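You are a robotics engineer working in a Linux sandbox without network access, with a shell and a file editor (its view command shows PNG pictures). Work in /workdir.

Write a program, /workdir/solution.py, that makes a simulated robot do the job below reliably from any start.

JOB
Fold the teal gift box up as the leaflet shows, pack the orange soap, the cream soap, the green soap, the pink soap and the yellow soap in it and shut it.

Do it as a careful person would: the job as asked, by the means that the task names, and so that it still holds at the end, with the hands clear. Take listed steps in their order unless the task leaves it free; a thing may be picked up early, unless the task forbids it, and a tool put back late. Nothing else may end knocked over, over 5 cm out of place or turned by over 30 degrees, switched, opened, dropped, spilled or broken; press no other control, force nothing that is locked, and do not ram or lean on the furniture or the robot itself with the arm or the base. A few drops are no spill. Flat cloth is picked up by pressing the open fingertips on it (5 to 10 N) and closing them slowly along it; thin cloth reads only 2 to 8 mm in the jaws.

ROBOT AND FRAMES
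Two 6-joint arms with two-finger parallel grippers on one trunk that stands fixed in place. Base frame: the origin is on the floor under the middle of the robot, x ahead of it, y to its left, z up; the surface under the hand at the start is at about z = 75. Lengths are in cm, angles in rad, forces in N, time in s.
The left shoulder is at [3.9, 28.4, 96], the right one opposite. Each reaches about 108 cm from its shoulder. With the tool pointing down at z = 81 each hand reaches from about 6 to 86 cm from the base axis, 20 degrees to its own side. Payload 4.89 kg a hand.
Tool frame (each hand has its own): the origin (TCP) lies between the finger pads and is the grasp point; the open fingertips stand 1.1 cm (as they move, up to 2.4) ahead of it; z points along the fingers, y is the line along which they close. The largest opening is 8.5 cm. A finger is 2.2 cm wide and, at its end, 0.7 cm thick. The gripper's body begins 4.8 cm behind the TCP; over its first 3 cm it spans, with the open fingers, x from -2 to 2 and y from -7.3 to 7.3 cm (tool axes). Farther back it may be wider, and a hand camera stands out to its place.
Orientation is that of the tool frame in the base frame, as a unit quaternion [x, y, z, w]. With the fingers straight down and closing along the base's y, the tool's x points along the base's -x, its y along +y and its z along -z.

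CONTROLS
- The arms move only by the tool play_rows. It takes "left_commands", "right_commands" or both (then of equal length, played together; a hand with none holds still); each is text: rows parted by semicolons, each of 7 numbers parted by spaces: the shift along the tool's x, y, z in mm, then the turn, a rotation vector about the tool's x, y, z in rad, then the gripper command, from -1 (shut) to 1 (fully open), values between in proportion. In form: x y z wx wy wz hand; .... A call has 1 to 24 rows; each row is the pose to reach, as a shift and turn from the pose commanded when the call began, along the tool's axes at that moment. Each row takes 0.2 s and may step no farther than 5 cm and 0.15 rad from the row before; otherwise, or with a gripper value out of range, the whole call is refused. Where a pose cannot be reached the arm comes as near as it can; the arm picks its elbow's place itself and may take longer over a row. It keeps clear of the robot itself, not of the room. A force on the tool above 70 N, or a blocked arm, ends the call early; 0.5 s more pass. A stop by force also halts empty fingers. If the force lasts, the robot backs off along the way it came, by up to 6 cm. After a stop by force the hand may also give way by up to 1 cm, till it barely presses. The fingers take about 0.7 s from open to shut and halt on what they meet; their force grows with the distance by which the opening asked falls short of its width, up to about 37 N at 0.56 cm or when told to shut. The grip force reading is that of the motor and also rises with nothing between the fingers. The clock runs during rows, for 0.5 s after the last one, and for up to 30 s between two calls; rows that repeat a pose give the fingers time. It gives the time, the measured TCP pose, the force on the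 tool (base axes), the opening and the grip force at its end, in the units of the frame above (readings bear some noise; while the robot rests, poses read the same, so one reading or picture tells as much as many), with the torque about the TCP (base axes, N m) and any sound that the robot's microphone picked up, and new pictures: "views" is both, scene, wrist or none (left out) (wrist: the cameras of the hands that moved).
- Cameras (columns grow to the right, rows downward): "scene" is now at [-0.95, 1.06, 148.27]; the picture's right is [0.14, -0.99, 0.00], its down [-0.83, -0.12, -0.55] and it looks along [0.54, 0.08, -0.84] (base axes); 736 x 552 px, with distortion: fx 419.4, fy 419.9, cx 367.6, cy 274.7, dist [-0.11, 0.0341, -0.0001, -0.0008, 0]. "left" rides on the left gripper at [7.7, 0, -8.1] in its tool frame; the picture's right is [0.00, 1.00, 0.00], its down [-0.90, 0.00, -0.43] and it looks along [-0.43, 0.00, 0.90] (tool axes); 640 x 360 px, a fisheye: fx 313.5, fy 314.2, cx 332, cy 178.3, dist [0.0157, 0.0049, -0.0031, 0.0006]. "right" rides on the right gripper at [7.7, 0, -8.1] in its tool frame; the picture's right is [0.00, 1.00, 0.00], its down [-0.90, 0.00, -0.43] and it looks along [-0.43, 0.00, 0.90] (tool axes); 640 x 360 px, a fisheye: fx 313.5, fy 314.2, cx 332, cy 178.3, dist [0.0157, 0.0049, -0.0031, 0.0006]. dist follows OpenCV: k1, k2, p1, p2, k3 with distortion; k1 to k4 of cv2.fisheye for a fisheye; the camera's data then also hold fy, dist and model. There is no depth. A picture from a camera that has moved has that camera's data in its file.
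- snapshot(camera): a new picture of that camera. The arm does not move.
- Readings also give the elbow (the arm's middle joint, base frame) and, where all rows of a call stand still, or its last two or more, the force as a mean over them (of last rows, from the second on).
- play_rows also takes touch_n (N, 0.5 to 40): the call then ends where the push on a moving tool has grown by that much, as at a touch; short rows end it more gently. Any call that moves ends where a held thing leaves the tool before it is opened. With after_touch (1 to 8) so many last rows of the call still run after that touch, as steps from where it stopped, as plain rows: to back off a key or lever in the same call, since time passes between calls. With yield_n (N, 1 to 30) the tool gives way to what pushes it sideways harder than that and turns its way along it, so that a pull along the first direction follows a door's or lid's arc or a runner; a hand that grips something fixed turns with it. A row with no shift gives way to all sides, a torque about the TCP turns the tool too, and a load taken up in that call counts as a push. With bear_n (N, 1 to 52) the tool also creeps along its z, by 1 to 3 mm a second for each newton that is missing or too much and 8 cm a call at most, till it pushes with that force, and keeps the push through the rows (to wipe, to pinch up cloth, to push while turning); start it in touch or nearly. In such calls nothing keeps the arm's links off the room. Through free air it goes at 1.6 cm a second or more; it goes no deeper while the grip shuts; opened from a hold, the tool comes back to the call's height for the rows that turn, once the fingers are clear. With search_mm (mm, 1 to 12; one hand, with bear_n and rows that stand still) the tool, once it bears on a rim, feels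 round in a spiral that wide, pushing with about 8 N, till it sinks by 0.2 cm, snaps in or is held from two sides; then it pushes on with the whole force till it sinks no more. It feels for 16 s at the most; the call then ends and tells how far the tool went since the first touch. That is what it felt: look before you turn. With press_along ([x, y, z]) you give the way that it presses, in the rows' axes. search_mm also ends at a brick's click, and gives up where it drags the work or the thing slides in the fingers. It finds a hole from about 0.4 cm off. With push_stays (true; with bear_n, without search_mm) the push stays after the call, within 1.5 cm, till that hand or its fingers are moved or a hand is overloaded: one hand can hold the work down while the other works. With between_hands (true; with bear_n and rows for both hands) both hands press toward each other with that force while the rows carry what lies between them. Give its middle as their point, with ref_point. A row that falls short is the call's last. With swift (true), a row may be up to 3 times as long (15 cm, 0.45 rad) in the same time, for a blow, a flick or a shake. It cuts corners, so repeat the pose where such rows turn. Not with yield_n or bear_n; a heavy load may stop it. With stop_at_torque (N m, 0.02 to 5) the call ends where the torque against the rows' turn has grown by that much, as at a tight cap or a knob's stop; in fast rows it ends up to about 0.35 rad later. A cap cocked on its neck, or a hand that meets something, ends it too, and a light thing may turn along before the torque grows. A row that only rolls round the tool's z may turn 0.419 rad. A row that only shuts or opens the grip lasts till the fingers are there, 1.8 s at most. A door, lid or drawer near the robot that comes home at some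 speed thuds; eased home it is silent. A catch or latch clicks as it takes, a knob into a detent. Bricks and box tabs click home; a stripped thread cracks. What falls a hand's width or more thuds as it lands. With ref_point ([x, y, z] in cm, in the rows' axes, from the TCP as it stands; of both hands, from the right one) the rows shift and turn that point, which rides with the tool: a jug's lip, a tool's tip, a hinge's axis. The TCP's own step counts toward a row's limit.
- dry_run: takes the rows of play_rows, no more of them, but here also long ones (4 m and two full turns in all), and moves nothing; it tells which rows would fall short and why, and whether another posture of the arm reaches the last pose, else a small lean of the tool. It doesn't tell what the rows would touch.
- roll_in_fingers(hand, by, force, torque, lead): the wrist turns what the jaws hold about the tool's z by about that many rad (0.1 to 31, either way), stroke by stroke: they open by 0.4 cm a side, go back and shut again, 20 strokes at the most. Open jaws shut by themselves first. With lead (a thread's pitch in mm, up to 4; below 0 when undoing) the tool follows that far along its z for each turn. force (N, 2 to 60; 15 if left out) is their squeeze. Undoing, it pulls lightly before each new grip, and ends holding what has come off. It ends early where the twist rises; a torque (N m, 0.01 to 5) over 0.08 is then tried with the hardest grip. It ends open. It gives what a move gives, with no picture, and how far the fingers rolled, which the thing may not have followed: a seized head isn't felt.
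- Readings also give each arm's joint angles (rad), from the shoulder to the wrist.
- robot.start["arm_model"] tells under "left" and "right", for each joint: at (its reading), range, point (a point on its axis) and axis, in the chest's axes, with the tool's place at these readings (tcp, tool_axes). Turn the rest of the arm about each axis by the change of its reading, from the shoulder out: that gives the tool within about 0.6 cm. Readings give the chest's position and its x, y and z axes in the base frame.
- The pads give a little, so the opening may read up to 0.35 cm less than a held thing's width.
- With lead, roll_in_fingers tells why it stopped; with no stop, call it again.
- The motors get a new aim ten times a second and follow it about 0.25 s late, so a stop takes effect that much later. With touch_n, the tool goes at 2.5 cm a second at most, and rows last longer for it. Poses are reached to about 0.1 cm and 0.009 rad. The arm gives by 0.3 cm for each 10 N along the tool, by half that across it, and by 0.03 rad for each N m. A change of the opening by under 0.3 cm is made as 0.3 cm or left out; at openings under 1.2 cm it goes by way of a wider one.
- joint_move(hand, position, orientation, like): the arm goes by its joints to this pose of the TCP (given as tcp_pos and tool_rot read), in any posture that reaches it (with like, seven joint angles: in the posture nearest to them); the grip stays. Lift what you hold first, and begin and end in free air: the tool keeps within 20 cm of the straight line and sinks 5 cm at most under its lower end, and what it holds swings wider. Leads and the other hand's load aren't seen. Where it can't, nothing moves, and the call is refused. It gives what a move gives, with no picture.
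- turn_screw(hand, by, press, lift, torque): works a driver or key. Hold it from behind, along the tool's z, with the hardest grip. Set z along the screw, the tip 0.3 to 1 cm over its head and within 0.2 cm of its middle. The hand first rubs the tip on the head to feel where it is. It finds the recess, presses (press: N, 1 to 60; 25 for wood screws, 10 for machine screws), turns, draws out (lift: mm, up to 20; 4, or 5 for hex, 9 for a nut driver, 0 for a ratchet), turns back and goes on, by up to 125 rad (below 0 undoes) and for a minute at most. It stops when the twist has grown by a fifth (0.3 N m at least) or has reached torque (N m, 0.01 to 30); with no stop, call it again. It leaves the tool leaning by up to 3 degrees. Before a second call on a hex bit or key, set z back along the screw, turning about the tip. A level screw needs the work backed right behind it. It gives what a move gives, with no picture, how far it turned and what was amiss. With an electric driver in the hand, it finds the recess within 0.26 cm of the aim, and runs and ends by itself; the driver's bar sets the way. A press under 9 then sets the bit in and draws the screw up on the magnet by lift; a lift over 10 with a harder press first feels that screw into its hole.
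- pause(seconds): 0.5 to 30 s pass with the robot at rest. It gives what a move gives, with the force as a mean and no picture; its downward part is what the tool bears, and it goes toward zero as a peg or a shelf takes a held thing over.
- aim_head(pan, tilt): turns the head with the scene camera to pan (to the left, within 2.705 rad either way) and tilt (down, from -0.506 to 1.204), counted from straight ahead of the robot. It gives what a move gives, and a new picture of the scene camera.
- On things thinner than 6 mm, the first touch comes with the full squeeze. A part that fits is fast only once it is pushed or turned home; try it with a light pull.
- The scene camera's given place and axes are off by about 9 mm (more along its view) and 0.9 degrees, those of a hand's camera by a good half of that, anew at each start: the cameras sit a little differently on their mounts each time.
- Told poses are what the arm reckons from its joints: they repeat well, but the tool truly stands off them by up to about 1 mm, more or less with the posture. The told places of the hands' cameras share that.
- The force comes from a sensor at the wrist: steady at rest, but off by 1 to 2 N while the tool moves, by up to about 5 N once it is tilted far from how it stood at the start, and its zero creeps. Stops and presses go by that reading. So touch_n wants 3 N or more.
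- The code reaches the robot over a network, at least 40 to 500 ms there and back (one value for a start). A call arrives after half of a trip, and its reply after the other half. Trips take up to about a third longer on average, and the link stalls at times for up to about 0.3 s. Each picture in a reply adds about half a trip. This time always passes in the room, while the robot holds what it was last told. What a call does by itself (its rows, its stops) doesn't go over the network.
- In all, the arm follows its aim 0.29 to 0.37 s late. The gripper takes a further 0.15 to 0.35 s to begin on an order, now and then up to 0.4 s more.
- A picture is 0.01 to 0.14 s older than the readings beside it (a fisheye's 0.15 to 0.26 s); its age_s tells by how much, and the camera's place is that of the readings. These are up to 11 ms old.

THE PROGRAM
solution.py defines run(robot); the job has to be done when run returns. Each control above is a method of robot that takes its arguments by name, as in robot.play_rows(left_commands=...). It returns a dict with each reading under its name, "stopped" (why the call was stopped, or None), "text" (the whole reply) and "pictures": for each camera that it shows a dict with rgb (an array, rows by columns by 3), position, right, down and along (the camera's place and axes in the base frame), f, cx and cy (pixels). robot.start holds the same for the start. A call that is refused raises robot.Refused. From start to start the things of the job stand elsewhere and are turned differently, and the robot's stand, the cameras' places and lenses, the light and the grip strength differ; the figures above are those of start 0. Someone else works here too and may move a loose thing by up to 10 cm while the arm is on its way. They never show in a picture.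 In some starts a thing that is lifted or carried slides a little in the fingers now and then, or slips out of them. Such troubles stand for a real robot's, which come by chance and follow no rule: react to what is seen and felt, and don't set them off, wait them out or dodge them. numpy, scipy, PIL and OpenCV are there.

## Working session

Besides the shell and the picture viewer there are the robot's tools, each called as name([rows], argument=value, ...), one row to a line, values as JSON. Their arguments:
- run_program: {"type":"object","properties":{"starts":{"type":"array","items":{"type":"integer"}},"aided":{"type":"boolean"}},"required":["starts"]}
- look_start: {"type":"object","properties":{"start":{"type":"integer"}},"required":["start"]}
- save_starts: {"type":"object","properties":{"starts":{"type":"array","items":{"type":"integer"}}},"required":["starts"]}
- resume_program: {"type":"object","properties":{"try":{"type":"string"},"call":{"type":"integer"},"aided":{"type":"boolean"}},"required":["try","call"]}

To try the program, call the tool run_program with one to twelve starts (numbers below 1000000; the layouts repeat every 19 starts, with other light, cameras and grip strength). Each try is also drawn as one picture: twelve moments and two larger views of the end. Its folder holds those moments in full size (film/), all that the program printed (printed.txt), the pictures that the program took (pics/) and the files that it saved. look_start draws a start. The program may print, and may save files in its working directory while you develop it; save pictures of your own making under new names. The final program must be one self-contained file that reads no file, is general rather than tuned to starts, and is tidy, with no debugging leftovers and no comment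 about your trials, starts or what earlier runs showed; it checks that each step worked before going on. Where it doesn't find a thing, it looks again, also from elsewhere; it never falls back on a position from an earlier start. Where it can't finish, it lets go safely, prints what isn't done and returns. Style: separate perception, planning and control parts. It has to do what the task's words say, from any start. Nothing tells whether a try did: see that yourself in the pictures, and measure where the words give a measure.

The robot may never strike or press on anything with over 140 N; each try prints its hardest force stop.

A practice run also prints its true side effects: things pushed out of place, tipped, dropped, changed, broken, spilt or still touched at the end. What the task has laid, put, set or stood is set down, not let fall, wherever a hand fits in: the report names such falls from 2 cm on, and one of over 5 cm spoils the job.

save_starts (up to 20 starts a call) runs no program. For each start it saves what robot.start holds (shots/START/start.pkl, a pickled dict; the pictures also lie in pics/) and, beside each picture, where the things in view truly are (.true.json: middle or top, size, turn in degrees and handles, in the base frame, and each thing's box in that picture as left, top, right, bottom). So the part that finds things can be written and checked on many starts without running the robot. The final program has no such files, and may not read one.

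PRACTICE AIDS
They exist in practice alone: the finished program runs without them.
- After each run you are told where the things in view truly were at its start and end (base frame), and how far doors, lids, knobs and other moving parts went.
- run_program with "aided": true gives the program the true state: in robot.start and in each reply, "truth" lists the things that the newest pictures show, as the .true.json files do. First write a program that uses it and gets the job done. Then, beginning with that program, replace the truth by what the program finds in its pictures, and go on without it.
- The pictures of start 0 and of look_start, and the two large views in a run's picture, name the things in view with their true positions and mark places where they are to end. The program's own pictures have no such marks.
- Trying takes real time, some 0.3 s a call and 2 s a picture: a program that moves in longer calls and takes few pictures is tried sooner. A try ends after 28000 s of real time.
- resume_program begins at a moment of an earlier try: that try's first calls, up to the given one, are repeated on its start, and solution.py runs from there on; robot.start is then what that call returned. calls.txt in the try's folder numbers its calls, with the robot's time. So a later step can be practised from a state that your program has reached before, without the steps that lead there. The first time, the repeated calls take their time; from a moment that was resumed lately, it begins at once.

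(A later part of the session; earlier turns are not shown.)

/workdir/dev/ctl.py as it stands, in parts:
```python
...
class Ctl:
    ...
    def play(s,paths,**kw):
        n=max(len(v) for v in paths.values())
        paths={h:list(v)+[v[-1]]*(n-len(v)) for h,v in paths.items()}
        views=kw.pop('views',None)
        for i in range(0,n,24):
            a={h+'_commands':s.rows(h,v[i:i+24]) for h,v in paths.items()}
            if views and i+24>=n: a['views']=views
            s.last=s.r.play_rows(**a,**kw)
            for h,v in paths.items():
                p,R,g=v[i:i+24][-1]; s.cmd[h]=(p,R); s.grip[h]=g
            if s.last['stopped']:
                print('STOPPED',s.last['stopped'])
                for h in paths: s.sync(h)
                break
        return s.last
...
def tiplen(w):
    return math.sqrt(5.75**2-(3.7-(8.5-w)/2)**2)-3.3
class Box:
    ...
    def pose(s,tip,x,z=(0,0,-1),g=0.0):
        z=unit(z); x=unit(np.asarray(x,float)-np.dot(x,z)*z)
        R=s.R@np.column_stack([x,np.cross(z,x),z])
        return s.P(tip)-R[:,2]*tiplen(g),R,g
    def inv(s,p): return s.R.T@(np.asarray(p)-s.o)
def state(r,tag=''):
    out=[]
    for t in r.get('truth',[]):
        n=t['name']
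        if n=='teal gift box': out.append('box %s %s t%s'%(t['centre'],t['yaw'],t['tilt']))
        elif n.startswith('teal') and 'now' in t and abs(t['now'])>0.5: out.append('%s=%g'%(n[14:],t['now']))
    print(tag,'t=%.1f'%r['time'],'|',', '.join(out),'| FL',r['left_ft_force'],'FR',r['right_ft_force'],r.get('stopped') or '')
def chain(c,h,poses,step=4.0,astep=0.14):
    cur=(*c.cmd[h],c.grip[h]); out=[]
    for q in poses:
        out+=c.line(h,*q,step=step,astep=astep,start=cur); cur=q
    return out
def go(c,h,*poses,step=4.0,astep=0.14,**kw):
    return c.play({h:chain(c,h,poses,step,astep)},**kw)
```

View /tmp/a.png

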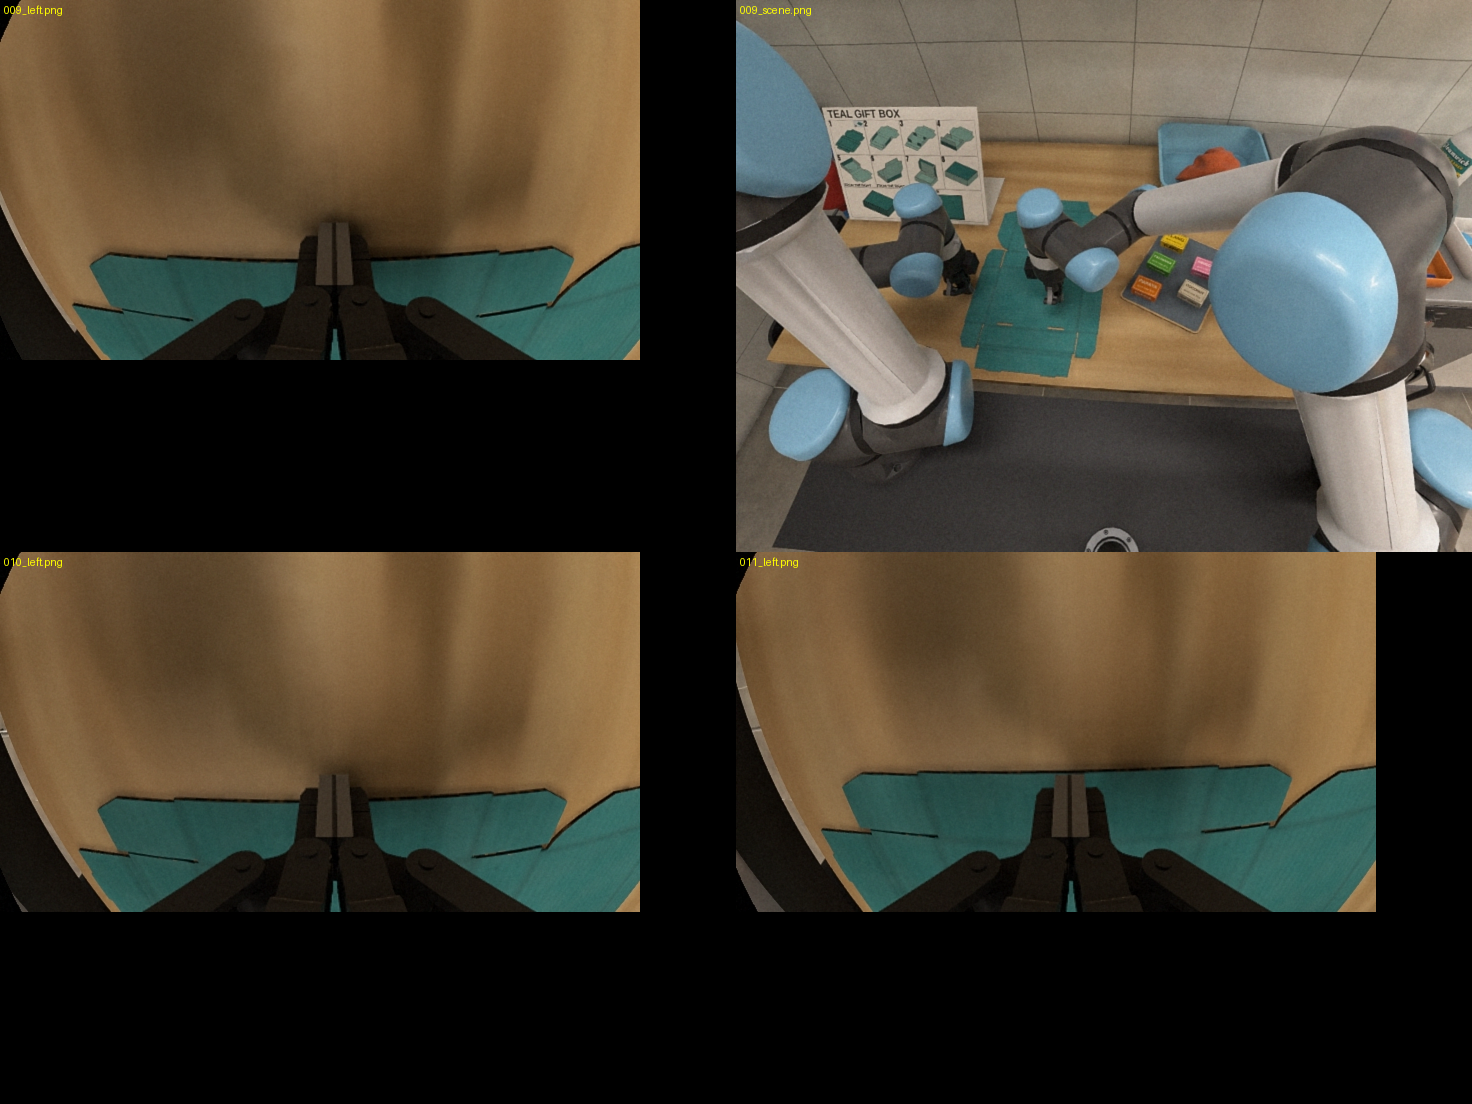

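```bash
cd /workdir; sed -i "s/-(3.7-(8.5-w)\/2)\*\*2)-3.3/-(3.7-(8.5-w)\/2)**2)-3.34/" dev/ctl.py; python3 - <<'EOF'
s=open('/workdir/dev/ctl.py').read()
s=s.replace("""print(tag,'t=%.1f'%r['time'],'|',', '.join(out),'| FL',r['left_ft_force'],'FR',r['right_ft_force'],r.get('stopped') or '')""",
"""print(tag,'t=%s'%r.get('time'),'|',', '.join(out),'| FL',r.get('left_ft_force'),'FR',r.get('right_ft_force'),(r.get('stopped') or '')[:60])""")
s=s.replace("print('STOPPED',s.last['stopped'])","print('STOPPED',s.last['stopped'][:100])")
open('/workdir/dev/ctl.py','w').write(s)
EOF
cat > solution.py <<'EOF'
import sys; sys.path.insert(0,'/workdir/dev')
from ctl import *
def run(robot):
    c=Ctl(robot); b=Box(40.33,21.0,-91.8)
    L=(-1,0,0); Rr=(1,0,0)
    go(c,'left',b.pose((-17.5,0,15),L)); 
    go(c,'right',b.pose((6,0,15),Rr))
    c.play({'left':chain(c,'left',[b.pose((-17.5,0,1.0),L)]),'right':chain(c,'right',[b.pose((6,0,1.3),Rr)])})
    r=go(c,'right',b.pose((6,0,-0.1),Rr),step=0.3); print(r['right_tcp_pos'],r['right_ft_force'])
    r=go(c,'left',b.pose((-17.5,0,0.06),L),step=.3); print(r['left_tcp_pos'],r['left_ft_force'],r['right_ft_force'])
    for u in (-16.6,-16.5,-16.4,-16.3):
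        r=go(c,'left',b.pose((u,0,0.06),L),step=0.3); print(u,b.inv(r['left_tcp_pos']),r['left_ft_force'],r['right_ft_force'])
    u0=-16.3
    def arc(a,rad=4.7):
        a=math.radians(a); return b.pose((u0+4.7-rad*math.cos(a),0,0.06+rad*math.sin(a)),L)
    def rel(a):
        r=go(c,'left',*[arc(x) for x in np.linspace(a,20,6)],b.pose((-17.5,0,2),L),views='wrist'); state(r,'rel')
    for a0,a1 in [(0,10),(10,30),(30,60)]:
        r=go(c,'left',*[arc(a) for a in np.linspace(a0,a1,6)],views='wrist'); state(r,a1)
    rel(60)
    robot.pause(seconds=10); state(robot.snapshot(camera='left'),'wait')
    r=go(c,'left',b.pose((-17.5,0,.1),L),*[arc(a) for a in np.linspace(0,90,10)],views='wrist'); state(r,90)
    rel(90)
    r=go(c,'left',b.pose((-17.5,0,.1),L),*[arc(a) for a in np.linspace(0,90,10)],*[arc(a,4.0) for a in np.linspace(90,120,4)],views='wrist'); state(r,120)
    rel(120)
    robot.pause(seconds=20); state(robot.snapshot(camera='left'),'wait')
EOF
```

```text
(no output)
```

run_program(starts=[17], aided=true)

```text
start 17: the program ran to its end; ended at 66 s after 21 calls; force stops 0; side effects: soap box is still touched; picture: runs/004_start17/film.png
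truly, at the start (base frame, cm): teal gift box middle [40.3, 21.0, 75.1], turned -92.0 degrees; orange soap middle [43.5, -5.3, 76.8], turned -113.0 degrees; teal gift box inside top [40.5, 21.0, 75.3], turned -92.0 degrees; cream soap middle [42.7, -16.1, 76.8], turned -120.0 degrees; green soap middle [50.7, -8.9, 76.8], turned -118.0 degrees; pink soap middle [49.9, -19.6, 76.8], turned -111.0 degrees; yellow soap middle [57.9, -12.4, 76.8], turned -115.0 degrees; clothes peg jaw middle [57.1, -47.8, 86.0], turned to -0.0 degrees (shut 0.0, open 18.0); clothes peg middle [58.2, -47.8, 86.0], turned -89.0 degrees; clothes peg middle [54.3, -47.9, 86.0], turned -91.0 degrees; clothes peg jaw middle [53.3, -48.0, 86.0], turned to -0.0 degrees (shut 0.0, open 18.0); clothes peg middle [49.9, -47.9, 86.0], turned -92.0 degrees; clothes peg jaw middle [48.8, -47.9, 86.0], turned to -0.0 degrees (shut 0.0, open 18.0); teal gift box lid middle [60.9, 20.4, 75.1], turned to 0.0 degrees (shut 90.0, open 0.0); teal gift box lid flap middle [70.5, 20.0, 75.1], turned to 0.0 degrees (shut 90.0, open 0.0); clothes peg middle [46.1, -47.9, 86.0], turned -89.0 degrees
truly, at the end (base frame, cm): teal gift box middle [40.4, 21.0, 75.1], turned -92.0 degrees; orange soap middle [43.5, -5.3, 76.8], turned -113.0 degrees; teal gift box inside top [40.5, 21.0, 75.3], turned -92.0 degrees; cream soap middle [42.7, -16.1, 76.8], turned -120.0 degrees; green soap middle [50.7, -8.9, 76.8], turned -118.0 degrees; pink soap middle [49.9, -19.6, 76.8], turned -111.0 degrees; yellow soap middle [57.9, -12.4, 76.8], turned -115.0 degrees; teal gift box left side middle [40.8, 34.1, 75.2], turned to 1.3 degrees (shut 90.0, open 0.0); teal gift box right side middle [40.0, 7.9, 75.2],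 turned to 0.0 degrees (shut 90.0, open 0.0); teal gift box left back ear middle [51.3, 33.7, 75.2], turned to -0.0 degrees (shut 90.0, open 0.0); teal gift box left front ear middle [30.0, 34.4, 75.2], turned to -0.0 degrees (shut 90.0, open 0.0); teal gift box front wall middle [29.8, 21.3, 75.2], turned to 0.0 degrees (shut 90.0, open 0.0); teal gift box back wall middle [50.9, 20.7, 75.1], turned to 0.0 degrees (shut 90.0, open 0.0); teal gift box right back ear middle [50.5, 7.6, 75.2], turned to 0.0 degrees (shut 90.0, open 0.0); teal gift box right front ear middle [29.2, 8.3, 75.2], turned to 0.0 degrees (shut 90.0, open 0.0); teal gift box wall top middle [27.1, 21.4, 75.2], turned to -0.0 degrees (shut 90.0, open 0.0)
truly, parts that move: clothes peg jaw turns from 0 (shut) to 18 (open) degrees: -0 at the start, -0 to -0 on the way, -0 at the end; clothes peg jaw turns from 0 (shut) to 18 (open) degrees: -0 at the start, -0 to -0 on the way, -0 at the end; clothes peg jaw turns from 0 (shut) to 18 (open) degrees: -0 at the start, -0 to -0 on the way, -0 at the end; teal gift box lid turns from 90 (shut) to 0 (open) degrees: 0 at the start, 0 to 0 on the way, 0 at the end; teal gift box lid flap turns from 90 (shut) to 0 (open) degrees: 0 at the start, 0 to 0 on the way, 0 at the end; teal gift box left side turns from 90 (shut) to 0 (open) degrees: 0 at the start, 0 to 1.3 on the way, 1.3 at the end; teal gift box left back ear turns from 90 (shut) to 0 (open) degrees: 0 at the start, 0 to 0 on the way, -0 at the end; teal gift box left front ear turns from 90 (shut) to 0 (open) degrees: -0 at the start, -0 to -0 on the way, -0 at the end
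[40.14, 15.03, 77.66] [-2.0, -2.4, 9.0]
[40.9, 38.5, 77.51] [-0.2, 0.6, -0.1] [-1.9, -2.4, 8.8]
-16.6 [-1.66478087e+01 -1.29266853e-02  2.45000000e+00] [-0.2, 0.8, 0.0] [-2.0, -2.3, 8.9]
-16.5 [-16.57752908  -0.020723     2.47      ] [-0.4, 1.9, 0.1] [-1.8, -2.2, 8.5]
-16.4 [-16.56753402  -0.02040889   2.48      ] [-0.5, 4.4, -0.1] [-1.8, -2.2, 8.6]
-16.3 [-1.65478580e+01 -9.78560937e-03  2.49000000e+00] [-0.2, 6.6, 0.3] [-1.7, -2.7, 8.8]
10 t=17.3 | box [40.4, 21.0, 75.1] -92.0 t0, left side=0.6 | FL [-0.3, 0.1, -0.2] FR [-1.6, -3.0, 8.5] 
30 t=19.3 | box [40.4, 21.0, 75.1] -92.0 t0, left side=0.6 | FL [-0.5, 0.5, 0.1] FR [-1.4, -2.5, 8.1] 
60 t=21.3 | box [40.4, 21.0, 75.1] -92.0 t0, left side=0.6 | FL [-0.4, 0.4, -0.4] FR [-1.6, -2.5, 8.4] 
rel t=23.5 | box [40.4, 21.0, 75.1] -92.0 t0, left side=0.6 | FL [-0.5, 0.1, 0.1] FR [-1.8, -2.4, 8.8] 
wait t=None | box [40.4, 21.0, 75.1] -92.0 t0, left side=0.6 | FL None FR None 
90 t=37.3 | box [40.4, 21.0, 75.1] -92.0 t0, left side=1 | FL [-0.4, 0.7, -0.2] FR [-1.3, -2.3, 8.4] 
rel t=39.5 | box [40.4, 21.0, 75.1] -92.0 t0, left side=1 | FL [0.1, -0.2, -0.2] FR [-1.5, -2.4, 8.4] 
120 t=43.3 | box [40.4, 21.0, 75.1] -92.0 t0, left side=1.3 | FL [-0.5, 0.4, 0.1] FR [-1.1, -2.4, 8.7] 
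rel t=45.5 | box [40.4, 21.0, 75.1] -92.0 t0, left side=1.3 | FL [0.0, -0.3, 0.0] FR [-1.5, -2.4, 8.9] 
wait t=None | box [40.4, 21.0, 75.1] -92.0 t0, left side=1.3 | FL None FR None
```

```bash
cd /workdir; cat > solution.py <<'EOF'
import sys; sys.path.insert(0,'/workdir/dev')
from ctl import *
def run(robot):
    c=Ctl(robot); b=Box(40.33,21.0,-91.8)
    L=(-1,0,0); Rr=(1,0,0)
    go(c,'left',b.pose((-17.5,0,15),L)); 
    go(c,'right',b.pose((6,0,15),Rr))
    c.play({'left':chain(c,'left',[b.pose((-17.5,0,1.0),L)]),'right':chain(c,'right',[b.pose((6,0,1.3),Rr)])})
    r=go(c,'right',b.pose((6,0,-0.3),Rr),step=0.3); print(r['right_tcp_pos'],r['right_ft_force'])
    r=go(c,'left',b.pose((-17.0,0,-0.03),L),step=.3); print(r['left_tcp_pos'],r['left_ft_force'],r['right_ft_force'])
    r=go(c,'left',b.pose((-16.2,0,-0.03),L),step=0.2); print(b.inv(r['left_tcp_pos']),r['left_ft_force'],r['right_ft_force'])
    for z in np.arange(0,0.7,0.06):
        q=b.pose((-16.2,0,z),L)
        r=go(c,'left',q,q,q,views='wrist'); print(np.round(b.inv(r['left_tcp_pos']),2),r['left_moment'],end=' '); state(r,round(z,2))
EOF
```

```text
(no output)
```

run_program(starts=[17], aided=true)

```text
start 17: the program ran to its end; ended at 30 s after 18 calls; force stops 0; side effects: soap box is still touched; soap box left side is still touched; picture: runs/005_start17/film.png
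truly, at the start (base frame, cm): teal gift box middle [40.3, 21.0, 75.1], turned -92.0 degrees; orange soap middle [43.5, -5.3, 76.8], turned -113.0 degrees; teal gift box inside top [40.5, 21.0, 75.3], turned -92.0 degrees; cream soap middle [42.7, -16.1, 76.8], turned -120.0 degrees; green soap middle [50.7, -8.9, 76.8], turned -118.0 degrees; pink soap middle [49.9, -19.6, 76.8], turned -111.0 degrees; yellow soap middle [57.9, -12.4, 76.8], turned -115.0 degrees; clothes peg jaw middle [57.1, -47.8, 86.0], turned to -0.0 degrees (shut 0.0, open 18.0); clothes peg middle [58.2, -47.8, 86.0], turned -89.0 degrees; clothes peg middle [54.3, -47.9, 86.0], turned -91.0 degrees; clothes peg jaw middle [53.3, -48.0, 86.0], turned to -0.0 degrees (shut 0.0, open 18.0); clothes peg middle [49.9, -47.9, 86.0], turned -92.0 degrees; clothes peg jaw middle [48.8, -47.9, 86.0], turned to -0.0 degrees (shut 0.0, open 18.0); teal gift box lid middle [60.9, 20.4, 75.1], turned to 0.0 degrees (shut 90.0, open 0.0); teal gift box lid flap middle [70.5, 20.0, 75.1], turned to 0.0 degrees (shut 90.0, open 0.0); clothes peg middle [46.1, -47.9, 86.0], turned -89.0 degrees
truly, at the end (base frame, cm): teal gift box middle [40.3, 21.0, 75.1], turned -92.0 degrees; orange soap middle [43.5, -5.3, 76.8], turned -113.0 degrees; teal gift box inside top [40.5, 21.0, 75.3], turned -92.0 degrees; cream soap middle [42.7, -16.1, 76.8], turned -120.0 degrees; green soap middle [50.7, -8.9, 76.8], turned -118.0 degrees; pink soap middle [49.9, -19.6, 76.8], turned -111.0 degrees; yellow soap middle [57.9, -12.4, 76.8], turned -115.0 degrees; teal gift box left side middle [40.8, 34.0, 75.4], turned to 7.0 degrees (shut 90.0, open 0.0); teal gift box right side middle [39.9, 7.9, 75.1],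 turned to 0.0 degrees (shut 90.0, open 0.0); teal gift box left back ear middle [51.3, 33.7, 75.4], turned to 0.0 degrees (shut 90.0, open 0.0); teal gift box left front ear middle [30.0, 34.3, 75.4], turned to 0.0 degrees (shut 90.0, open 0.0); teal gift box front wall middle [29.8, 21.3, 75.2], turned to 0.0 degrees (shut 90.0, open 0.0); teal gift box back wall middle [50.9, 20.6, 75.1], turned to 0.0 degrees (shut 90.0, open 0.0); teal gift box right back ear middle [50.5, 7.6, 75.1], turned to 0.0 degrees (shut 90.0, open 0.0); teal gift box right front ear middle [29.2, 8.3, 75.2], turned to -0.0 degrees (shut 90.0, open 0.0); teal gift box wall top middle [27.0, 21.4, 75.2], turned to -0.0 degrees (shut 90.0, open 0.0)
truly, parts that move: clothes peg jaw turns from 0 (shut) to 18 (open) degrees: -0 at the start, -0 to -0 on the way, -0 at the end; clothes peg jaw turns from 0 (shut) to 18 (open) degrees: -0 at the start, -0 to -0 on the way, -0 at the end; clothes peg jaw turns from 0 (shut) to 18 (open) degrees: -0 at the start, -0 to -0 on the way, -0 at the end; teal gift box lid turns from 90 (shut) to 0 (open) degrees: 0 at the start, 0 to 0 on the way, 0 at the end; teal gift box lid flap turns from 90 (shut) to 0 (open) degrees: 0 at the start, 0 to 0 on the way, 0 at the end; teal gift box left side turns from 90 (shut) to 0 (open) degrees: 0 at the start, 0 to 7 on the way, 7 at the end; teal gift box left back ear turns from 90 (shut) to 0 (open) degrees: 0 at the start, 0 to 0 on the way, 0 at the end; teal gift box left front ear turns from 90 (shut) to 0 (open) degrees: -0 at the start, -0 to -0 on the way, 0 at the end
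[40.12, 14.98, 77.63] [-2.9, -3.5, 13.5]
[40.89, 38.03, 77.4] [-0.4, 0.2, 0.2] [-2.8, -3.6, 13.8]
[-16.55879538   0.01988548   2.42      ] [-1.0, 9.8, -0.2] [-2.9, -4.1, 13.9]
[-16.56   0.03   2.42] [0.1, -0.09, 0.0] 0.0 t=14.4 | box [40.3, 21.0, 75.1] -92.0 t0 | FL [-0.8, 9.5, -0.1] FR [-2.8, -4.1, 13.7] 
[-16.55   0.03   2.43] [0.11, -0.07, 0.01] 0.06 t=15.8 | box [40.3, 21.0, 75.1] -92.0 t0 | FL [0.3, 9.5, -0.4] FR [-2.8, -4.2, 14.5] 
[-16.51   0.04   2.5 ] [0.14, -0.1, -0.01] 0.12 t=17.2 | box [40.3, 21.0, 75.1] -92.0 t0, left side=1.2 | FL [-0.9, 10.0, -0.4] FR [-2.5, -4.5, 13.7] 
[-16.51   0.04   2.62] [0.12, -0.09, 0.01] 0.18 t=18.6 | box [40.3, 21.0, 75.1] -92.0 t0, left side=2.7 | FL [1.4, 9.9, -0.6] FR [-2.5, -4.7, 14.1] 
[-16.5    0.03   2.62] [0.1, -0.09, 0.01] 0.24 t=20.0 | box [40.3, 21.0, 75.1] -92.0 t0, left side=2.7 | FL [1.4, 9.9, -0.8] FR [-2.7, -4.9, 14.0] 
[-16.49   0.03   2.72] [0.17, -0.03, -0.01] 0.3 t=21.4 | box [40.3, 21.0, 75.1] -92.0 t0, left side=3.7 | FL [0.4, 9.9, -1.2] FR [-2.5, -5.3, 14.0] 
[-16.49   0.03   2.72] [0.19, -0.03, -0.01] 0.36 t=22.8 | box [40.3, 21.0, 75.1] -92.0 t0, left side=3.7 | FL [0.5, 9.7, -1.1] FR [-2.4, -5.1, 14.1] 
[-16.49   0.03   2.8 ] [0.23, 0.0, -0.01] 0.42 t=24.2 | box [40.3, 21.0, 75.1] -92.0 t0, left side=4.7 | FL [0.4, 9.6, -1.2] FR [-2.5, -5.3, 14.1] 
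[-16.49   0.03   2.8 ] [0.21, -0.03, -0.01] 0.48 t=25.6 | box [40.4, 21.0, 75.1] -92.0 t0, left side=4.7 | FL [0.5, 9.7, -1.0] FR [-2.4, -5.3, 14.1] 
[-1.646e+01  1.000e-02  2.880e+00] [0.14, -0.09, 0.01] 0.54 t=27.0 | box [40.3, 21.0, 75.1] -92.0 t0, left side=5.6 | FL [2.3, 6.7, -1.4] FR [-2.7, -5.5, 14.2] 
[-16.46   0.02   2.94] [0.15, -0.02, -0.01] 0.6 t=28.4 | box [40.3, 21.0, 75.1] -92.0 t0, left side=6.3 | FL [0.5, 6.7, -1.9] FR [-2.6, -5.4, 14.0] 
[-16.46   0.03   2.99] [0.11, 0.02, -0.01] 0.66 t=29.8 | box [40.3, 21.0, 75.1] -92.0 t0, left side=7 | FL [0.6, 6.9, -2.1] FR [-2.1, -5.4, 14.2]
```

```bash
cd /workdir; cat > solution.py <<'EOF'
import sys; sys.path.insert(0,'/workdir/dev')
from ctl import *
def run(robot):
    c=Ctl(robot); b=Box(40.33,21.0,-91.8)
    L=(-1,0,0); Rr=(1,0,0)
    c.cmd['left']=b.pose((-16.2,0,.66),L)[:2]
    u0=-16.25
    def arc(a,rad=4.7):
        a=math.radians(a); return b.pose((u0+4.7-rad*math.cos(a),0,-0.03+rad*math.sin(a)),L)
    def st(a,rad=4.7):
        q=arc(a,rad); r=go(c,'left',q,q,q,q,step=.4,views='wrist'); print(np.round(b.inv(r['left_tcp_pos']),2),end=' ');state(r,a)
    def rel(a):
        r=go(c,'left',*[arc(x,4.3) for x in np.linspace(a,0,10)],b.pose((-17.5,0,.1),L),views='wrist'); state(r,'rel')
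    for a in (14,20,30,40,50,60): st(a)
    rel(60)
    robot.pause(seconds=10); state(robot.snapshot(camera='left'),'wait')
    r=go(c,'left',*[arc(a,4.3) for a in np.linspace(0,70,10)])
    st(70,4.3);st(90,4.3)
    rel(90)
    r=go(c,'left',*[arc(a,4.3) for a in np.linspace(0,100,10)])
    st(100,4.0);st(120,4.0)
    rel(120)
    r=go(c,'left',*[arc(a,4.0) for a in np.linspace(0,130,14)])
    st(135,4.0);st(150,4.0)
    rel(150)
    for k in range(3):
        robot.pause(seconds=20); state(robot.snapshot(camera='left'),'wait')
EOF
```

```text
(no output)
```

resume_program(try="runs/005_start17", call=18, aided=true)

```text
start 17: the program ran to its end; ended at 147 s after 27 calls; force stops 0; side effects: soap box is still touched; picture: runs/006_start17/film.png
truly, at the start (base frame, cm): teal gift box middle [40.3, 21.0, 75.1], turned -92.0 degrees; orange soap middle [43.5, -5.3, 76.8], turned -113.0 degrees; teal gift box inside top [40.5, 21.0, 75.3], turned -92.0 degrees; cream soap middle [42.7, -16.1, 76.8], turned -120.0 degrees; green soap middle [50.7, -8.9, 76.8], turned -118.0 degrees; pink soap middle [49.9, -19.6, 76.8], turned -111.0 degrees; yellow soap middle [57.9, -12.4, 76.8], turned -115.0 degrees; clothes peg jaw middle [57.1, -47.8, 86.0], turned to -0.0 degrees (shut 0.0, open 18.0); clothes peg middle [58.2, -47.8, 86.0], turned -89.0 degrees; clothes peg middle [54.3, -47.9, 86.0], turned -91.0 degrees; clothes peg jaw middle [53.3, -48.0, 86.0], turned to -0.0 degrees (shut 0.0, open 18.0); clothes peg middle [49.9, -47.9, 86.0], turned -92.0 degrees; clothes peg jaw middle [48.8, -47.9, 86.0], turned to -0.0 degrees (shut 0.0, open 18.0); teal gift box lid middle [60.9, 20.4, 75.1], turned to 0.0 degrees (shut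 90.0, open 0.0); teal gift box lid flap middle [70.5, 20.0, 75.1], turned to 0.0 degrees (shut 90.0, open 0.0); clothes peg middle [46.1, -47.9, 86.0], turned -89.0 degrees
truly, at the end (base frame, cm): teal gift box middle [40.4, 20.4, 75.1], turned -91.0 degrees; orange soap middle [43.5, -5.3, 76.8], turned -113.0 degrees; teal gift box inside top [40.6, 20.4, 75.3], turned -91.0 degrees; cream soap middle [42.7, -16.1, 76.8], turned -120.0 degrees; green soap middle [50.7, -8.9, 76.8], turned -118.0 degrees; pink soap middle [49.9, -19.6, 76.8], turned -111.0 degrees; yellow soap middle [57.9, -12.4, 76.8], turned -115.0 degrees; teal gift box left side middle [40.7, 33.5, 75.1], turned to 0.0 degrees (shut 90.0, open 0.0); teal gift box right side middle [40.1, 7.4, 75.2], turned to 0.0 degrees (shut 90.0, open 0.0); teal gift box left back ear middle [51.2, 33.2, 75.2], turned to 0.6 degrees (shut 90.0, open 0.0); teal gift box front wall middle [29.8, 20.7, 75.2], turned to 0.0 degrees (shut 90.0, open 0.0); teal gift box left front ear middle [30.0, 33.7, 75.2], turned to 0.8 degrees (shut 90.0, open 0.0); teal gift box back wall middle [51.0, 20.2, 75.1], turned to 0.0 degrees (shut 90.0, open 0.0); teal gift box right back ear middle [50.6, 7.1, 75.2], turned to 0.0 degrees (shut 90.0, open 0.0); teal gift box right front ear middle [29.3, 7.6, 75.2], turned to 0.0 degrees (shut 90.0, open 0.0); teal gift box wall top middle [27.1, 20.8, 75.2], turned to -0.0 degrees (shut 90.0, open 0.0)
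truly, parts that move: clothes peg jaw turns from 0 (shut) to 18 (open) degrees: -0 at the start, -0 to -0 on the way, -0 at the end; clothes peg jaw turns from 0 (shut) to 18 (open) degrees: -0 at the start, -0 to -0 on the way, -0 at the end; clothes peg jaw turns from 0 (shut) to 18 (open) degrees: -0 at the start, -0 to -0 on the way, -0 at the end; teal gift box lid turns from 90 (shut) to 0 (open) degrees: 0 at the start, 0 to 0 on the way, 0 at the end; teal gift box lid flap turns from 90 (shut) to 0 (open) degrees: 0 at the start, 0 to 0 on the way, 0 at the end; teal gift box left side turns from 90 (shut) to 0 (open) degrees: 0 at the start, 0 to 7 on the way, 0 at the end; teal gift box left back ear turns from 90 (shut) to 0 (open) degrees: 0 at the start, 0 to 0.6 on the way, 0.6 at the end; teal gift box left front ear turns from 90 (shut) to 0 (open) degrees: -0 at the start, -0 to 0.8 on the way, 0.8 at the end
[-1.614e+01  1.000e-02  3.520e+00] 14 t=31.6 | box [40.3, 21.0, 75.1] -92.0 t0 | FL [-0.2, 0.0, 0.1] FR [-2.4, -4.7, 13.8] 
[-1.60e+01  1.00e-02  3.97e+00] 20 t=33.4 | box [40.3, 21.0, 75.1] -92.0 t0 | FL [-0.4, 0.6, -0.3] FR [-2.2, -4.7, 13.8] 
[-15.65   0.02   4.73] 30 t=35.4 | box [40.4, 21.0, 75.1] -92.0 t0 | FL [-0.5, 0.4, -0.1] FR [-2.0, -4.7, 14.1] 
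[-15.2   -0.02   5.41] 40 t=37.4 | box [40.4, 21.0, 75.1] -92.0 t0 | FL [-0.6, 0.6, -0.6] FR [-1.9, -4.3, 13.6] 
[-14.6   -0.02   5.97] 50 t=39.4 | box [40.4, 21.0, 75.1] -92.0 t0 | FL [-0.8, 0.3, -0.3] FR [-2.2, -4.2, 13.7] 
[-14.     0.     6.44] 60 t=41.4 | box [40.4, 21.0, 75.1] -92.0 t0 | FL [-0.4, 0.5, -0.1] FR [-2.0, -3.9, 13.4] 
rel t=44.4 | box [40.4, 21.1, 75.1] -92.0 t0 | FL [-0.6, 0.0, 0.2] FR [-1.7, -3.6, 14.3] 
wait t=None | box [40.4, 21.1, 75.1] -92.0 t0 | FL None FR None 
[-13.06   0.02   6.43] 70 t=59.6 | box [40.4, 20.6, 75.1] -92.0 t0 | FL [-0.6, 0.9, 0.1] FR [-1.2, -4.7, 13.8] 
[-11.59   0.04   6.7 ] 90 t=61.8 | box [40.4, 20.6, 75.1] -92.0 t0 | FL [-0.3, 0.3, -0.2] FR [-1.3, -4.5, 13.8] 
rel t=64.8 | box [40.4, 20.6, 75.1] -92.0 t0 | FL [0.0, -0.1, 0.0] FR [-1.3, -4.2, 14.0] 
[-10.84  -0.04   6.34] 100 t=69.1 | box [40.4, 20.6, 75.1] -92.0 t0 | FL [-0.2, 0.0, 0.1] FR [-1.2, -3.9, 13.7] 
[-9.54  0.01  5.84] 120 t=71.3 | box [40.4, 20.7, 75.1] -92.0 t0 | FL [-0.5, 0.4, 0.3] FR [-0.8, -3.7, 13.6] 
rel t=74.3 | box [40.4, 20.7, 75.1] -92.0 t0, left back ear=0.6, left front ear=0.8 | FL [0.1, -0.2, 0.4] FR [-1.2, -3.8, 14.0] 
[-8.72 -0.    5.16] 135 t=79.5 | box [40.4, 20.3, 75.1] -92.0 t0, left side=0.7, left back ear=0.6, left front ear=0.7 | FL [-0.3, 1.0, 0.3] FR [-1.2, -4.7, 13.7] 
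[-8.05  0.01  4.37] 150 t=81.5 | box [40.4, 20.3, 75.1] -92.0 t0, left side=0.7, left back ear=0.6, left front ear=0.7 | FL [-0.5, 0.4, 0.4] FR [-1.3, -4.7, 14.0] 
rel t=84.5 | box [40.4, 20.3, 75.1] -92.0 t0, left back ear=0.6, left front ear=0.8 | FL [-0.1, 0.1, 0.1] FR [-1.8, -4.6, 14.0] 
wait t=None | box [40.4, 20.4, 75.1] -91.0 t0, left back ear=0.6, left front ear=0.8 | FL None FR None 
wait t=None | box [40.4, 20.4, 75.1] -91.0 t0, left back ear=0.6, left front ear=0.8 | FL None FR None 
wait t=None | box [40.4, 20.4, 75.1] -91.0 t0, left back ear=0.6, left front ear=0.8 | FL None FR None
```

```bash
cd /workdir; cat > solution.py <<'EOF'
import sys; sys.path.insert(0,'/workdir/dev')
from ctl import *
def run(robot):
    c=Ctl(robot); b=Box(40.33,21.0,-91.8)
    L=(-1,0,0); Rr=(1,0,0)
    go(c,'left',b.pose((-17.5,0,15),L)); 
    go(c,'right',b.pose((4,0,15),Rr))
    c.play({'left':chain(c,'left',[b.pose((-17.5,0,1.0),L)]),'right':chain(c,'right',[b.pose((4,0,1.3),Rr)])})
    r=go(c,'right',b.pose((4,0,-0.9),Rr),step=0.3); print(r['right_tcp_pos'],r['right_ft_force'])
    r=go(c,'left',b.pose((-17.0,0,-0.06),L),step=.3); print(r['left_tcp_pos'],r['left_ft_force'],r['right_ft_force'])
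    u0=-15.9
    def arc(a,rad=4.7):
        a=math.radians(a); return b.pose((u0+4.7-rad*math.cos(a),0,-0.06+rad*math.sin(a)),L)
    def st(a,rad=4.7):
        q=arc(a,rad); r=go(c,'left',q,q,q,q,step=.3,views='wrist'); print(np.round(b.inv(r['left_tcp_pos']),2).tolist(),end=' ');state(r,a)
    for a in (0,3,6,9,12,15,20,25,30,40,50): st(a)
EOF
```

```text
(no output)
```

run_program(starts=[17], aided=true)

```text
start 17: the program ran to its end; ended at 32 s after 16 calls; force stops 0; side effects: soap box is still touched; soap box left side is still touched; picture: runs/007_start17/film.png
truly, at the start (base frame, cm): teal gift box middle [40.3, 21.0, 75.1], turned -92.0 degrees; orange soap middle [43.5, -5.3, 76.8], turned -113.0 degrees; teal gift box inside top [40.5, 21.0, 75.3], turned -92.0 degrees; cream soap middle [42.7, -16.1, 76.8], turned -120.0 degrees; green soap middle [50.7, -8.9, 76.8], turned -118.0 degrees; pink soap middle [49.9, -19.6, 76.8], turned -111.0 degrees; yellow soap middle [57.9, -12.4, 76.8], turned -115.0 degrees; clothes peg jaw middle [57.1, -47.8, 86.0], turned to -0.0 degrees (shut 0.0, open 18.0); clothes peg middle [58.2, -47.8, 86.0], turned -89.0 degrees; clothes peg middle [54.3, -47.9, 86.0], turned -91.0 degrees; clothes peg jaw middle [53.3, -48.0, 86.0], turned to -0.0 degrees (shut 0.0, open 18.0); clothes peg middle [49.9, -47.9, 86.0], turned -92.0 degrees; clothes peg jaw middle [48.8, -47.9, 86.0], turned to -0.0 degrees (shut 0.0, open 18.0); teal gift box lid middle [60.9, 20.4, 75.1], turned to 0.0 degrees (shut 90.0, open 0.0); teal gift box lid flap middle [70.5, 20.0, 75.1], turned to 0.0 degrees (shut 90.0, open 0.0); clothes peg middle [46.1, -47.9, 86.0], turned -89.0 degrees
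truly, at the end (base frame, cm): teal gift box middle [40.4, 20.9, 75.1], turned -92.0 degrees; orange soap middle [43.5, -5.3, 76.8], turned -113.0 degrees; teal gift box inside top [40.6, 20.9, 75.3], turned -92.0 degrees; cream soap middle [42.7, -16.1, 76.8], turned -120.0 degrees; green soap middle [50.7, -8.9, 76.8], turned -118.0 degrees; pink soap middle [49.9, -19.6, 76.8], turned -111.0 degrees; yellow soap middle [57.9, -12.4, 76.8], turned -115.0 degrees; teal gift box left side middle [40.8, 33.0, 77.1], turned to 52.9 degrees (shut 90.0, open 0.0); teal gift box right side middle [40.0, 7.8, 75.2], turned to 0.0 degrees (shut 90.0, open 0.0); teal gift box front wall middle [29.8, 21.2, 75.2], turned to 0.0 degrees (shut 90.0, open 0.0); teal gift box back wall middle [51.0, 20.5, 75.1], turned to 0.0 degrees (shut 90.0, open 0.0); teal gift box left back ear middle [51.3, 32.6, 77.1], turned to 0.0 degrees (shut 90.0, open 0.0); teal gift box left front ear middle [30.1, 33.3, 77.1], turned to 0.0 degrees (shut 90.0, open 0.0); teal gift box wall top middle [27.1, 21.3, 75.2], turned to -0.0 degrees (shut 90.0, open 0.0); teal gift box right back ear middle [50.5, 7.5, 75.2], turned to 0.0 degrees (shut 90.0, open 0.0); teal gift box right front ear middle [29.2, 8.2, 75.2], turned to 0.0 degrees (shut 90.0, open 0.0)
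truly, parts that move: clothes peg jaw turns from 0 (shut) to 18 (open) degrees: -0 at the start, -0 to -0 on the way, -0 at the end; clothes peg jaw turns from 0 (shut) to 18 (open) degrees: -0 at the start, -0 to -0 on the way, -0 at the end; clothes peg jaw turns from 0 (shut) to 18 (open) degrees: -0 at the start, -0 to -0 on the way, -0 at the end; teal gift box lid turns from 90 (shut) to 0 (open) degrees: 0 at the start, 0 to 0 on the way, 0 at the end; teal gift box lid flap turns from 90 (shut) to 0 (open) degrees: 0 at the start, 0 to 0 on the way, 0 at the end; teal gift box left side turns from 90 (shut) to 0 (open) degrees: 0 at the start, 0 to 52.9 on the way, 52.9 at the end; teal gift box left back ear turns from 90 (shut) to 0 (open) degrees: 0 at the start, 0 to 0 on the way, 0 at the end; teal gift box left front ear turns from 90 (shut) to 0 (open) degrees: -0 at the start, -0 to -0 on the way, 0 at the end
[40.17, 17.04, 77.62] [-5.1, -6.3, 25.0]
[40.86, 38.02, 77.37] [-0.5, 0.7, 0.6] [-5.1, -6.3, 25.2]
[-16.39, 0.07, 2.43] 0 t=14.2 | box [40.4, 20.9, 75.1] -92.0 t0 | FL [0.9, 16.7, 0.5] FR [-5.9, -8.8, 28.0] 
[-16.41, 0.04, 2.68] 3 t=15.8 | box [40.4, 20.9, 75.1] -92.0 t0, left side=3.3 | FL [1.6, 16.8, -0.4] FR [-5.7, -8.8, 28.1] 
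[-16.37, 0.06, 2.9] 6 t=17.4 | box [40.4, 20.9, 75.1] -92.0 t0, left side=5.9 | FL [2.0, 16.5, -0.4] FR [-5.6, -9.1, 28.0] 
[-16.32, 0.04, 3.15] 9 t=19.0 | box [40.4, 20.9, 75.1] -92.0 t0, left side=9 | FL [1.2, 15.7, -0.6] FR [-5.7, -9.3, 28.2] 
[-16.28, 0.04, 3.39] 12 t=20.6 | box [40.4, 20.9, 75.1] -92.0 t0, left side=12.1 | FL [1.2, 15.5, -1.3] FR [-5.4, -9.2, 28.2] 
[-16.23, 0.06, 3.6] 15 t=22.2 | box [40.4, 20.9, 75.1] -92.0 t0, left side=14.5 | FL [1.0, 16.0, -1.4] FR [-5.4, -9.4, 27.9] 
[-16.09, 0.05, 4.02] 20 t=24.0 | box [40.4, 20.9, 75.1] -92.0 t0, left side=20.1 | FL [0.6, 16.4, 0.4] FR [-5.4, -9.3, 28.0] 
[-15.9, 0.07, 4.48] 25 t=25.8 | box [40.4, 20.9, 75.1] -92.0 t0, left side=25.9 | FL [0.4, 15.0, 1.1] FR [-5.3, -9.6, 28.0] 
[-15.73, 0.08, 4.86] 30 t=27.6 | box [40.4, 20.9, 75.1] -92.0 t0, left side=31.1 | FL [0.5, 15.1, 2.7] FR [-5.1, -9.5, 28.1] 
[-15.24, 0.09, 5.58] 40 t=29.6 | box [40.4, 20.9, 75.1] -92.0 t0, left side=41.5 | FL [0.7, 14.2, 5.5] FR [-4.9, -9.4, 27.9] 
[-14.57, 0.07, 6.25] 50 t=31.6 | box [40.4, 20.9, 75.1] -92.0 t0, left side=52.9 | FL [0.6, 10.5, 6.7] FR [-5.1, -9.2, 27.9]
```

```bash
cd /workdir; cat > solution.py <<'EOF'
import sys; sys.path.insert(0,'/workdir/dev')
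from ctl import *
def run(robot):
    c=Ctl(robot); b=Box(40.4,20.9,-91.8)
    L=(-1,0,0); Rr=(1,0,0)
    def arc(a,rad=4.7):
        a=math.radians(a); return b.pose((-11.75-rad*math.cos(a)-.15*math.sin(a),0,0.15+rad*math.sin(a)-.15*math.cos(a)),L)
    def st(a,rad=4.0):
        q=arc(a,rad); r=go(c,'left',q,q,q,q,step=.5,views='wrist'); print(np.round(b.inv(r['left_tcp_pos']),2).tolist(),end=' ');state(r,a)
    def rel(a):
        r=go(c,'left',*[arc(x,4.0) for x in np.linspace(a,a-45,8)],views='wrist'); state(r,'rel')
    r=go(c,'left',b.pose((-16.5,0,3.6),L),step=.5,views='wrist'); state(r,'rel')
    robot.pause(seconds=10); state(robot.snapshot(camera='left'),'wait')
    r=go(c,'left',b.pose((-16.5,0,2.0),L),*[arc(a,4.0) for a in np.linspace(30,60,5)])
    st(70);st(80);st(90)
    rel(90)
    st(70);st(80);st(90);st(100);st(110)
    rel(110)
    for k in range(2):
        robot.pause(seconds=25); state(robot.snapshot(camera='left'),'wait')
    st(90);st(110);st(125)
    rel(125)
    for k in range(3):
        robot.pause(seconds=25); state(robot.snapshot(camera='left'),'wait')
EOF
```

```text
(no output)
```

resume_program(try="runs/007_start17", call=16, aided=true)

```text
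start 17: the program ran to its end; ended at 203 s after 28 calls; force stops 0; side effects: soap box is still touched; picture: runs/008_start17/film.png
truly, at the start (base frame, cm): teal gift box middle [40.3, 21.0, 75.1], turned -92.0 degrees; orange soap middle [43.5, -5.3, 76.8], turned -113.0 degrees; teal gift box inside top [40.5, 21.0, 75.3], turned -92.0 degrees; cream soap middle [42.7, -16.1, 76.8], turned -120.0 degrees; green soap middle [50.7, -8.9, 76.8], turned -118.0 degrees; pink soap middle [49.9, -19.6, 76.8], turned -111.0 degrees; yellow soap middle [57.9, -12.4, 76.8], turned -115.0 degrees; clothes peg jaw middle [57.1, -47.8, 86.0], turned to -0.0 degrees (shut 0.0, open 18.0); clothes peg middle [58.2, -47.8, 86.0], turned -89.0 degrees; clothes peg middle [54.3, -47.9, 86.0], turned -91.0 degrees; clothes peg jaw middle [53.3, -48.0, 86.0], turned to -0.0 degrees (shut 0.0, open 18.0); clothes peg middle [49.9, -47.9, 86.0], turned -92.0 degrees; clothes peg jaw middle [48.8, -47.9, 86.0], turned to -0.0 degrees (shut 0.0, open 18.0); teal gift box lid middle [60.9, 20.4, 75.1], turned to 0.0 degrees (shut 90.0, open 0.0); teal gift box lid flap middle [70.5, 20.0, 75.1], turned to 0.0 degrees (shut 90.0, open 0.0); clothes peg middle [46.1, -47.9, 86.0], turned -89.0 degrees
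truly, at the end (base frame, cm): teal gift box middle [40.5, 21.1, 75.1], turned -92.0 degrees; orange soap middle [43.5, -5.3, 76.8], turned -113.0 degrees; teal gift box inside top [40.7, 21.1, 75.3], turned -92.0 degrees; cream soap middle [42.7, -16.1, 76.8], turned -120.0 degrees; green soap middle [50.7, -8.9, 76.8], turned -118.0 degrees; pink soap middle [49.9, -19.6, 76.8], turned -111.0 degrees; yellow soap middle [57.9, -12.4, 76.8], turned -115.0 degrees; teal gift box left side middle [40.8, 34.1, 75.9], turned to 18.3 degrees (shut 90.0, open 0.0); teal gift box right side middle [40.1, 8.0, 75.2], turned to 0.0 degrees (shut 90.0, open 0.0); teal gift box front wall middle [29.9, 21.4, 75.2], turned to 0.0 degrees (shut 90.0, open 0.0); teal gift box back wall middle [51.1, 20.8, 75.1], turned to 0.0 degrees (shut 90.0, open 0.0); teal gift box left front ear middle [30.1, 34.3, 75.9], turned to 0.0 degrees (shut 90.0, open 0.0); teal gift box left back ear middle [51.4, 33.7, 75.9], turned to 0.0 degrees (shut 90.0, open 0.0); teal gift box wall top middle [27.2, 21.5, 75.2], turned to -0.0 degrees (shut 90.0, open 0.0); teal gift box right back ear middle [50.6, 7.8, 75.2], turned to 0.0 degrees (shut 90.0, open 0.0); teal gift box right front ear middle [29.4, 8.4, 75.2], turned to 0.0 degrees (shut 90.0, open 0.0)
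truly, parts that move: clothes peg jaw turns from 0 (shut) to 18 (open) degrees: -0 at the start, -0 to -0 on the way, -0 at the end; clothes peg jaw turns from 0 (shut) to 18 (open) degrees: -0 at the start, -0 to -0 on the way, -0 at the end; clothes peg jaw turns from 0 (shut) to 18 (open) degrees: -0 at the start, -0 to -0 on the way, -0 at the end; teal gift box lid turns from 90 (shut) to 0 (open) degrees: 0 at the start, 0 to 0 on the way, 0 at the end; teal gift box lid flap turns from 90 (shut) to 0 (open) degrees: 0 at the start, 0 to 0 on the way, 0 at the end; teal gift box left side turns from 90 (shut) to 0 (open) degrees: 0 at the start, 0 to 52.9 on the way, 18.3 at the end; teal gift box left back ear turns from 90 (shut) to 0 (open) degrees: 0 at the start, 0 to 0 on the way, 0 at the end; teal gift box left front ear turns from 90 (shut) to 0 (open) degrees: -0 at the start, -0 to -0 on the way, 0 at the end
rel t=33.3 | box [40.4, 20.9, 75.1] -92.0 t0, left side=24.2 | FL [-0.1, 0.0, 0.0] FR [-5.3, -9.1, 28.4] 
wait t=None | box [40.4, 20.9, 75.1] -92.0 t0, left side=24.2 | FL None FR None 
[-12.9, -0.1, 6.0] 70 t=47.8 | box [40.4, 20.9, 75.1] -92.0 t0, left side=18.3 | FL [-0.3, 0.5, -0.3] FR [-3.9, -7.0, 27.3] 
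[-12.29, -0.09, 6.19] 80 t=49.6 | box [40.4, 20.9, 75.1] -92.0 t0, left side=18.3 | FL [-0.2, 0.5, -0.1] FR [-3.8, -6.8, 27.4] 
[-11.59, -0.05, 6.31] 90 t=51.4 | box [40.4, 20.9, 75.1] -92.0 t0, left side=18.3 | FL [-0.1, 0.8, 0.0] FR [-3.9, -6.4, 27.2] 
rel t=53.8 | box [40.4, 21.0, 75.1] -92.0 t0, left side=18.3 | FL [-0.4, 0.3, 0.2] FR [-3.8, -6.5, 27.6] 
[-12.95, -0.09, 5.96] 70 t=56.0 | box [40.4, 21.0, 75.1] -92.0 t0, left side=18.3 | FL [-0.3, 1.0, -0.5] FR [-3.7, -6.1, 27.0] 
[-12.25, -0.1, 6.19] 80 t=57.8 | box [40.4, 21.0, 75.1] -92.0 t0, left side=18.3 | FL [-0.3, 0.6, 0.4] FR [-3.6, -5.8, 26.9] 
[-11.59, -0.07, 6.25] 90 t=59.6 | box [40.4, 21.0, 75.1] -92.0 t0, left side=18.3 | FL [-0.5, 0.7, 0.0] FR [-3.5, -5.8, 27.0] 
[-10.88, -0.05, 6.29] 100 t=61.4 | box [40.4, 21.0, 75.1] -92.0 t0, left side=18.3 | FL [-0.3, 1.1, -0.1] FR [-3.3, -5.5, 27.0] 
[-10.19, -0.08, 6.11] 110 t=63.2 | box [40.4, 21.0, 75.1] -92.0 t0, left side=18.3 | FL [-0.3, 0.4, 0.3] FR [-3.6, -5.5, 26.8] 
rel t=65.6 | box [40.4, 21.0, 75.1] -92.0 t0, left side=18.3 | FL [-0.2, 0.2, 0.0] FR [-3.5, -5.3, 27.2] 
wait t=None | box [40.5, 21.0, 75.1] -92.0 t0, left side=18.3 | FL None FR None 
wait t=None | box [40.5, 21.1, 75.1] -92.0 t0, left side=18.3 | FL None FR None 
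[-11.49, -0.03, 6.29] 90 t=119.4 | box [40.5, 21.1, 75.1] -92.0 t0, left side=18.3 | FL [-0.1, 0.6, 0.0] FR [-1.8, -2.5, 26.2] 
[-10.22, -0.07, 6.12] 110 t=121.4 | box [40.5, 21.1, 75.1] -92.0 t0, left side=18.3 | FL [-0.1, 0.7, 0.3] FR [-1.8, -2.6, 26.5] 
[-9.24, -0.05, 5.67] 125 t=123.4 | box [40.5, 21.1, 75.1] -92.0 t0, left side=18.3 | FL [-0.4, 0.7, 0.4] FR [-1.7, -2.6, 25.9] 
rel t=125.8 | box [40.5, 21.1, 75.1] -92.0 t0, left side=18.3 | FL [-0.1, 0.2, -0.1] FR [-1.5, -2.4, 25.9] 
wait t=None | box [40.5, 21.1, 75.1] -92.0 t0, left side=18.3 | FL None FR None 
wait t=None | box [40.5, 21.1, 75.1] -92.0 t0, left side=18.3 | FL None FR None 
wait t=None | box [40.5, 21.1, 75.1] -92.0 t0, left side=18.3 | FL None FR None
```

```bash
cd /workdir; python3 - <<'EOF'
s=open('solution.py').read()
s=s.replace("""    robot.pause(seconds=10); state(robot.snapshot(camera='left'),'wait')
    r=go(c,'left',b.pose((-16.5,0,2.0),L),*[arc(a,4.0) for a in np.linspace(30,60,5)])""","""    r=go(c,'left',b.pose((-17,0,3),L),b.pose((-17,0,0.6),L),*[arc(a,4.0) for a in np.linspace(15,60,6)],step=.7)""")
s=s.replace("a-45","a-60").replace("range(2)","range(1)").replace("range(3)","range(2)").replace("    for k in range(2)","    st(100);st(125);st(140);st(155);rel(155)\n    for k in range(2)")
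open('solution.py','w').write(s)
EOF
```

```text
(no output)
```

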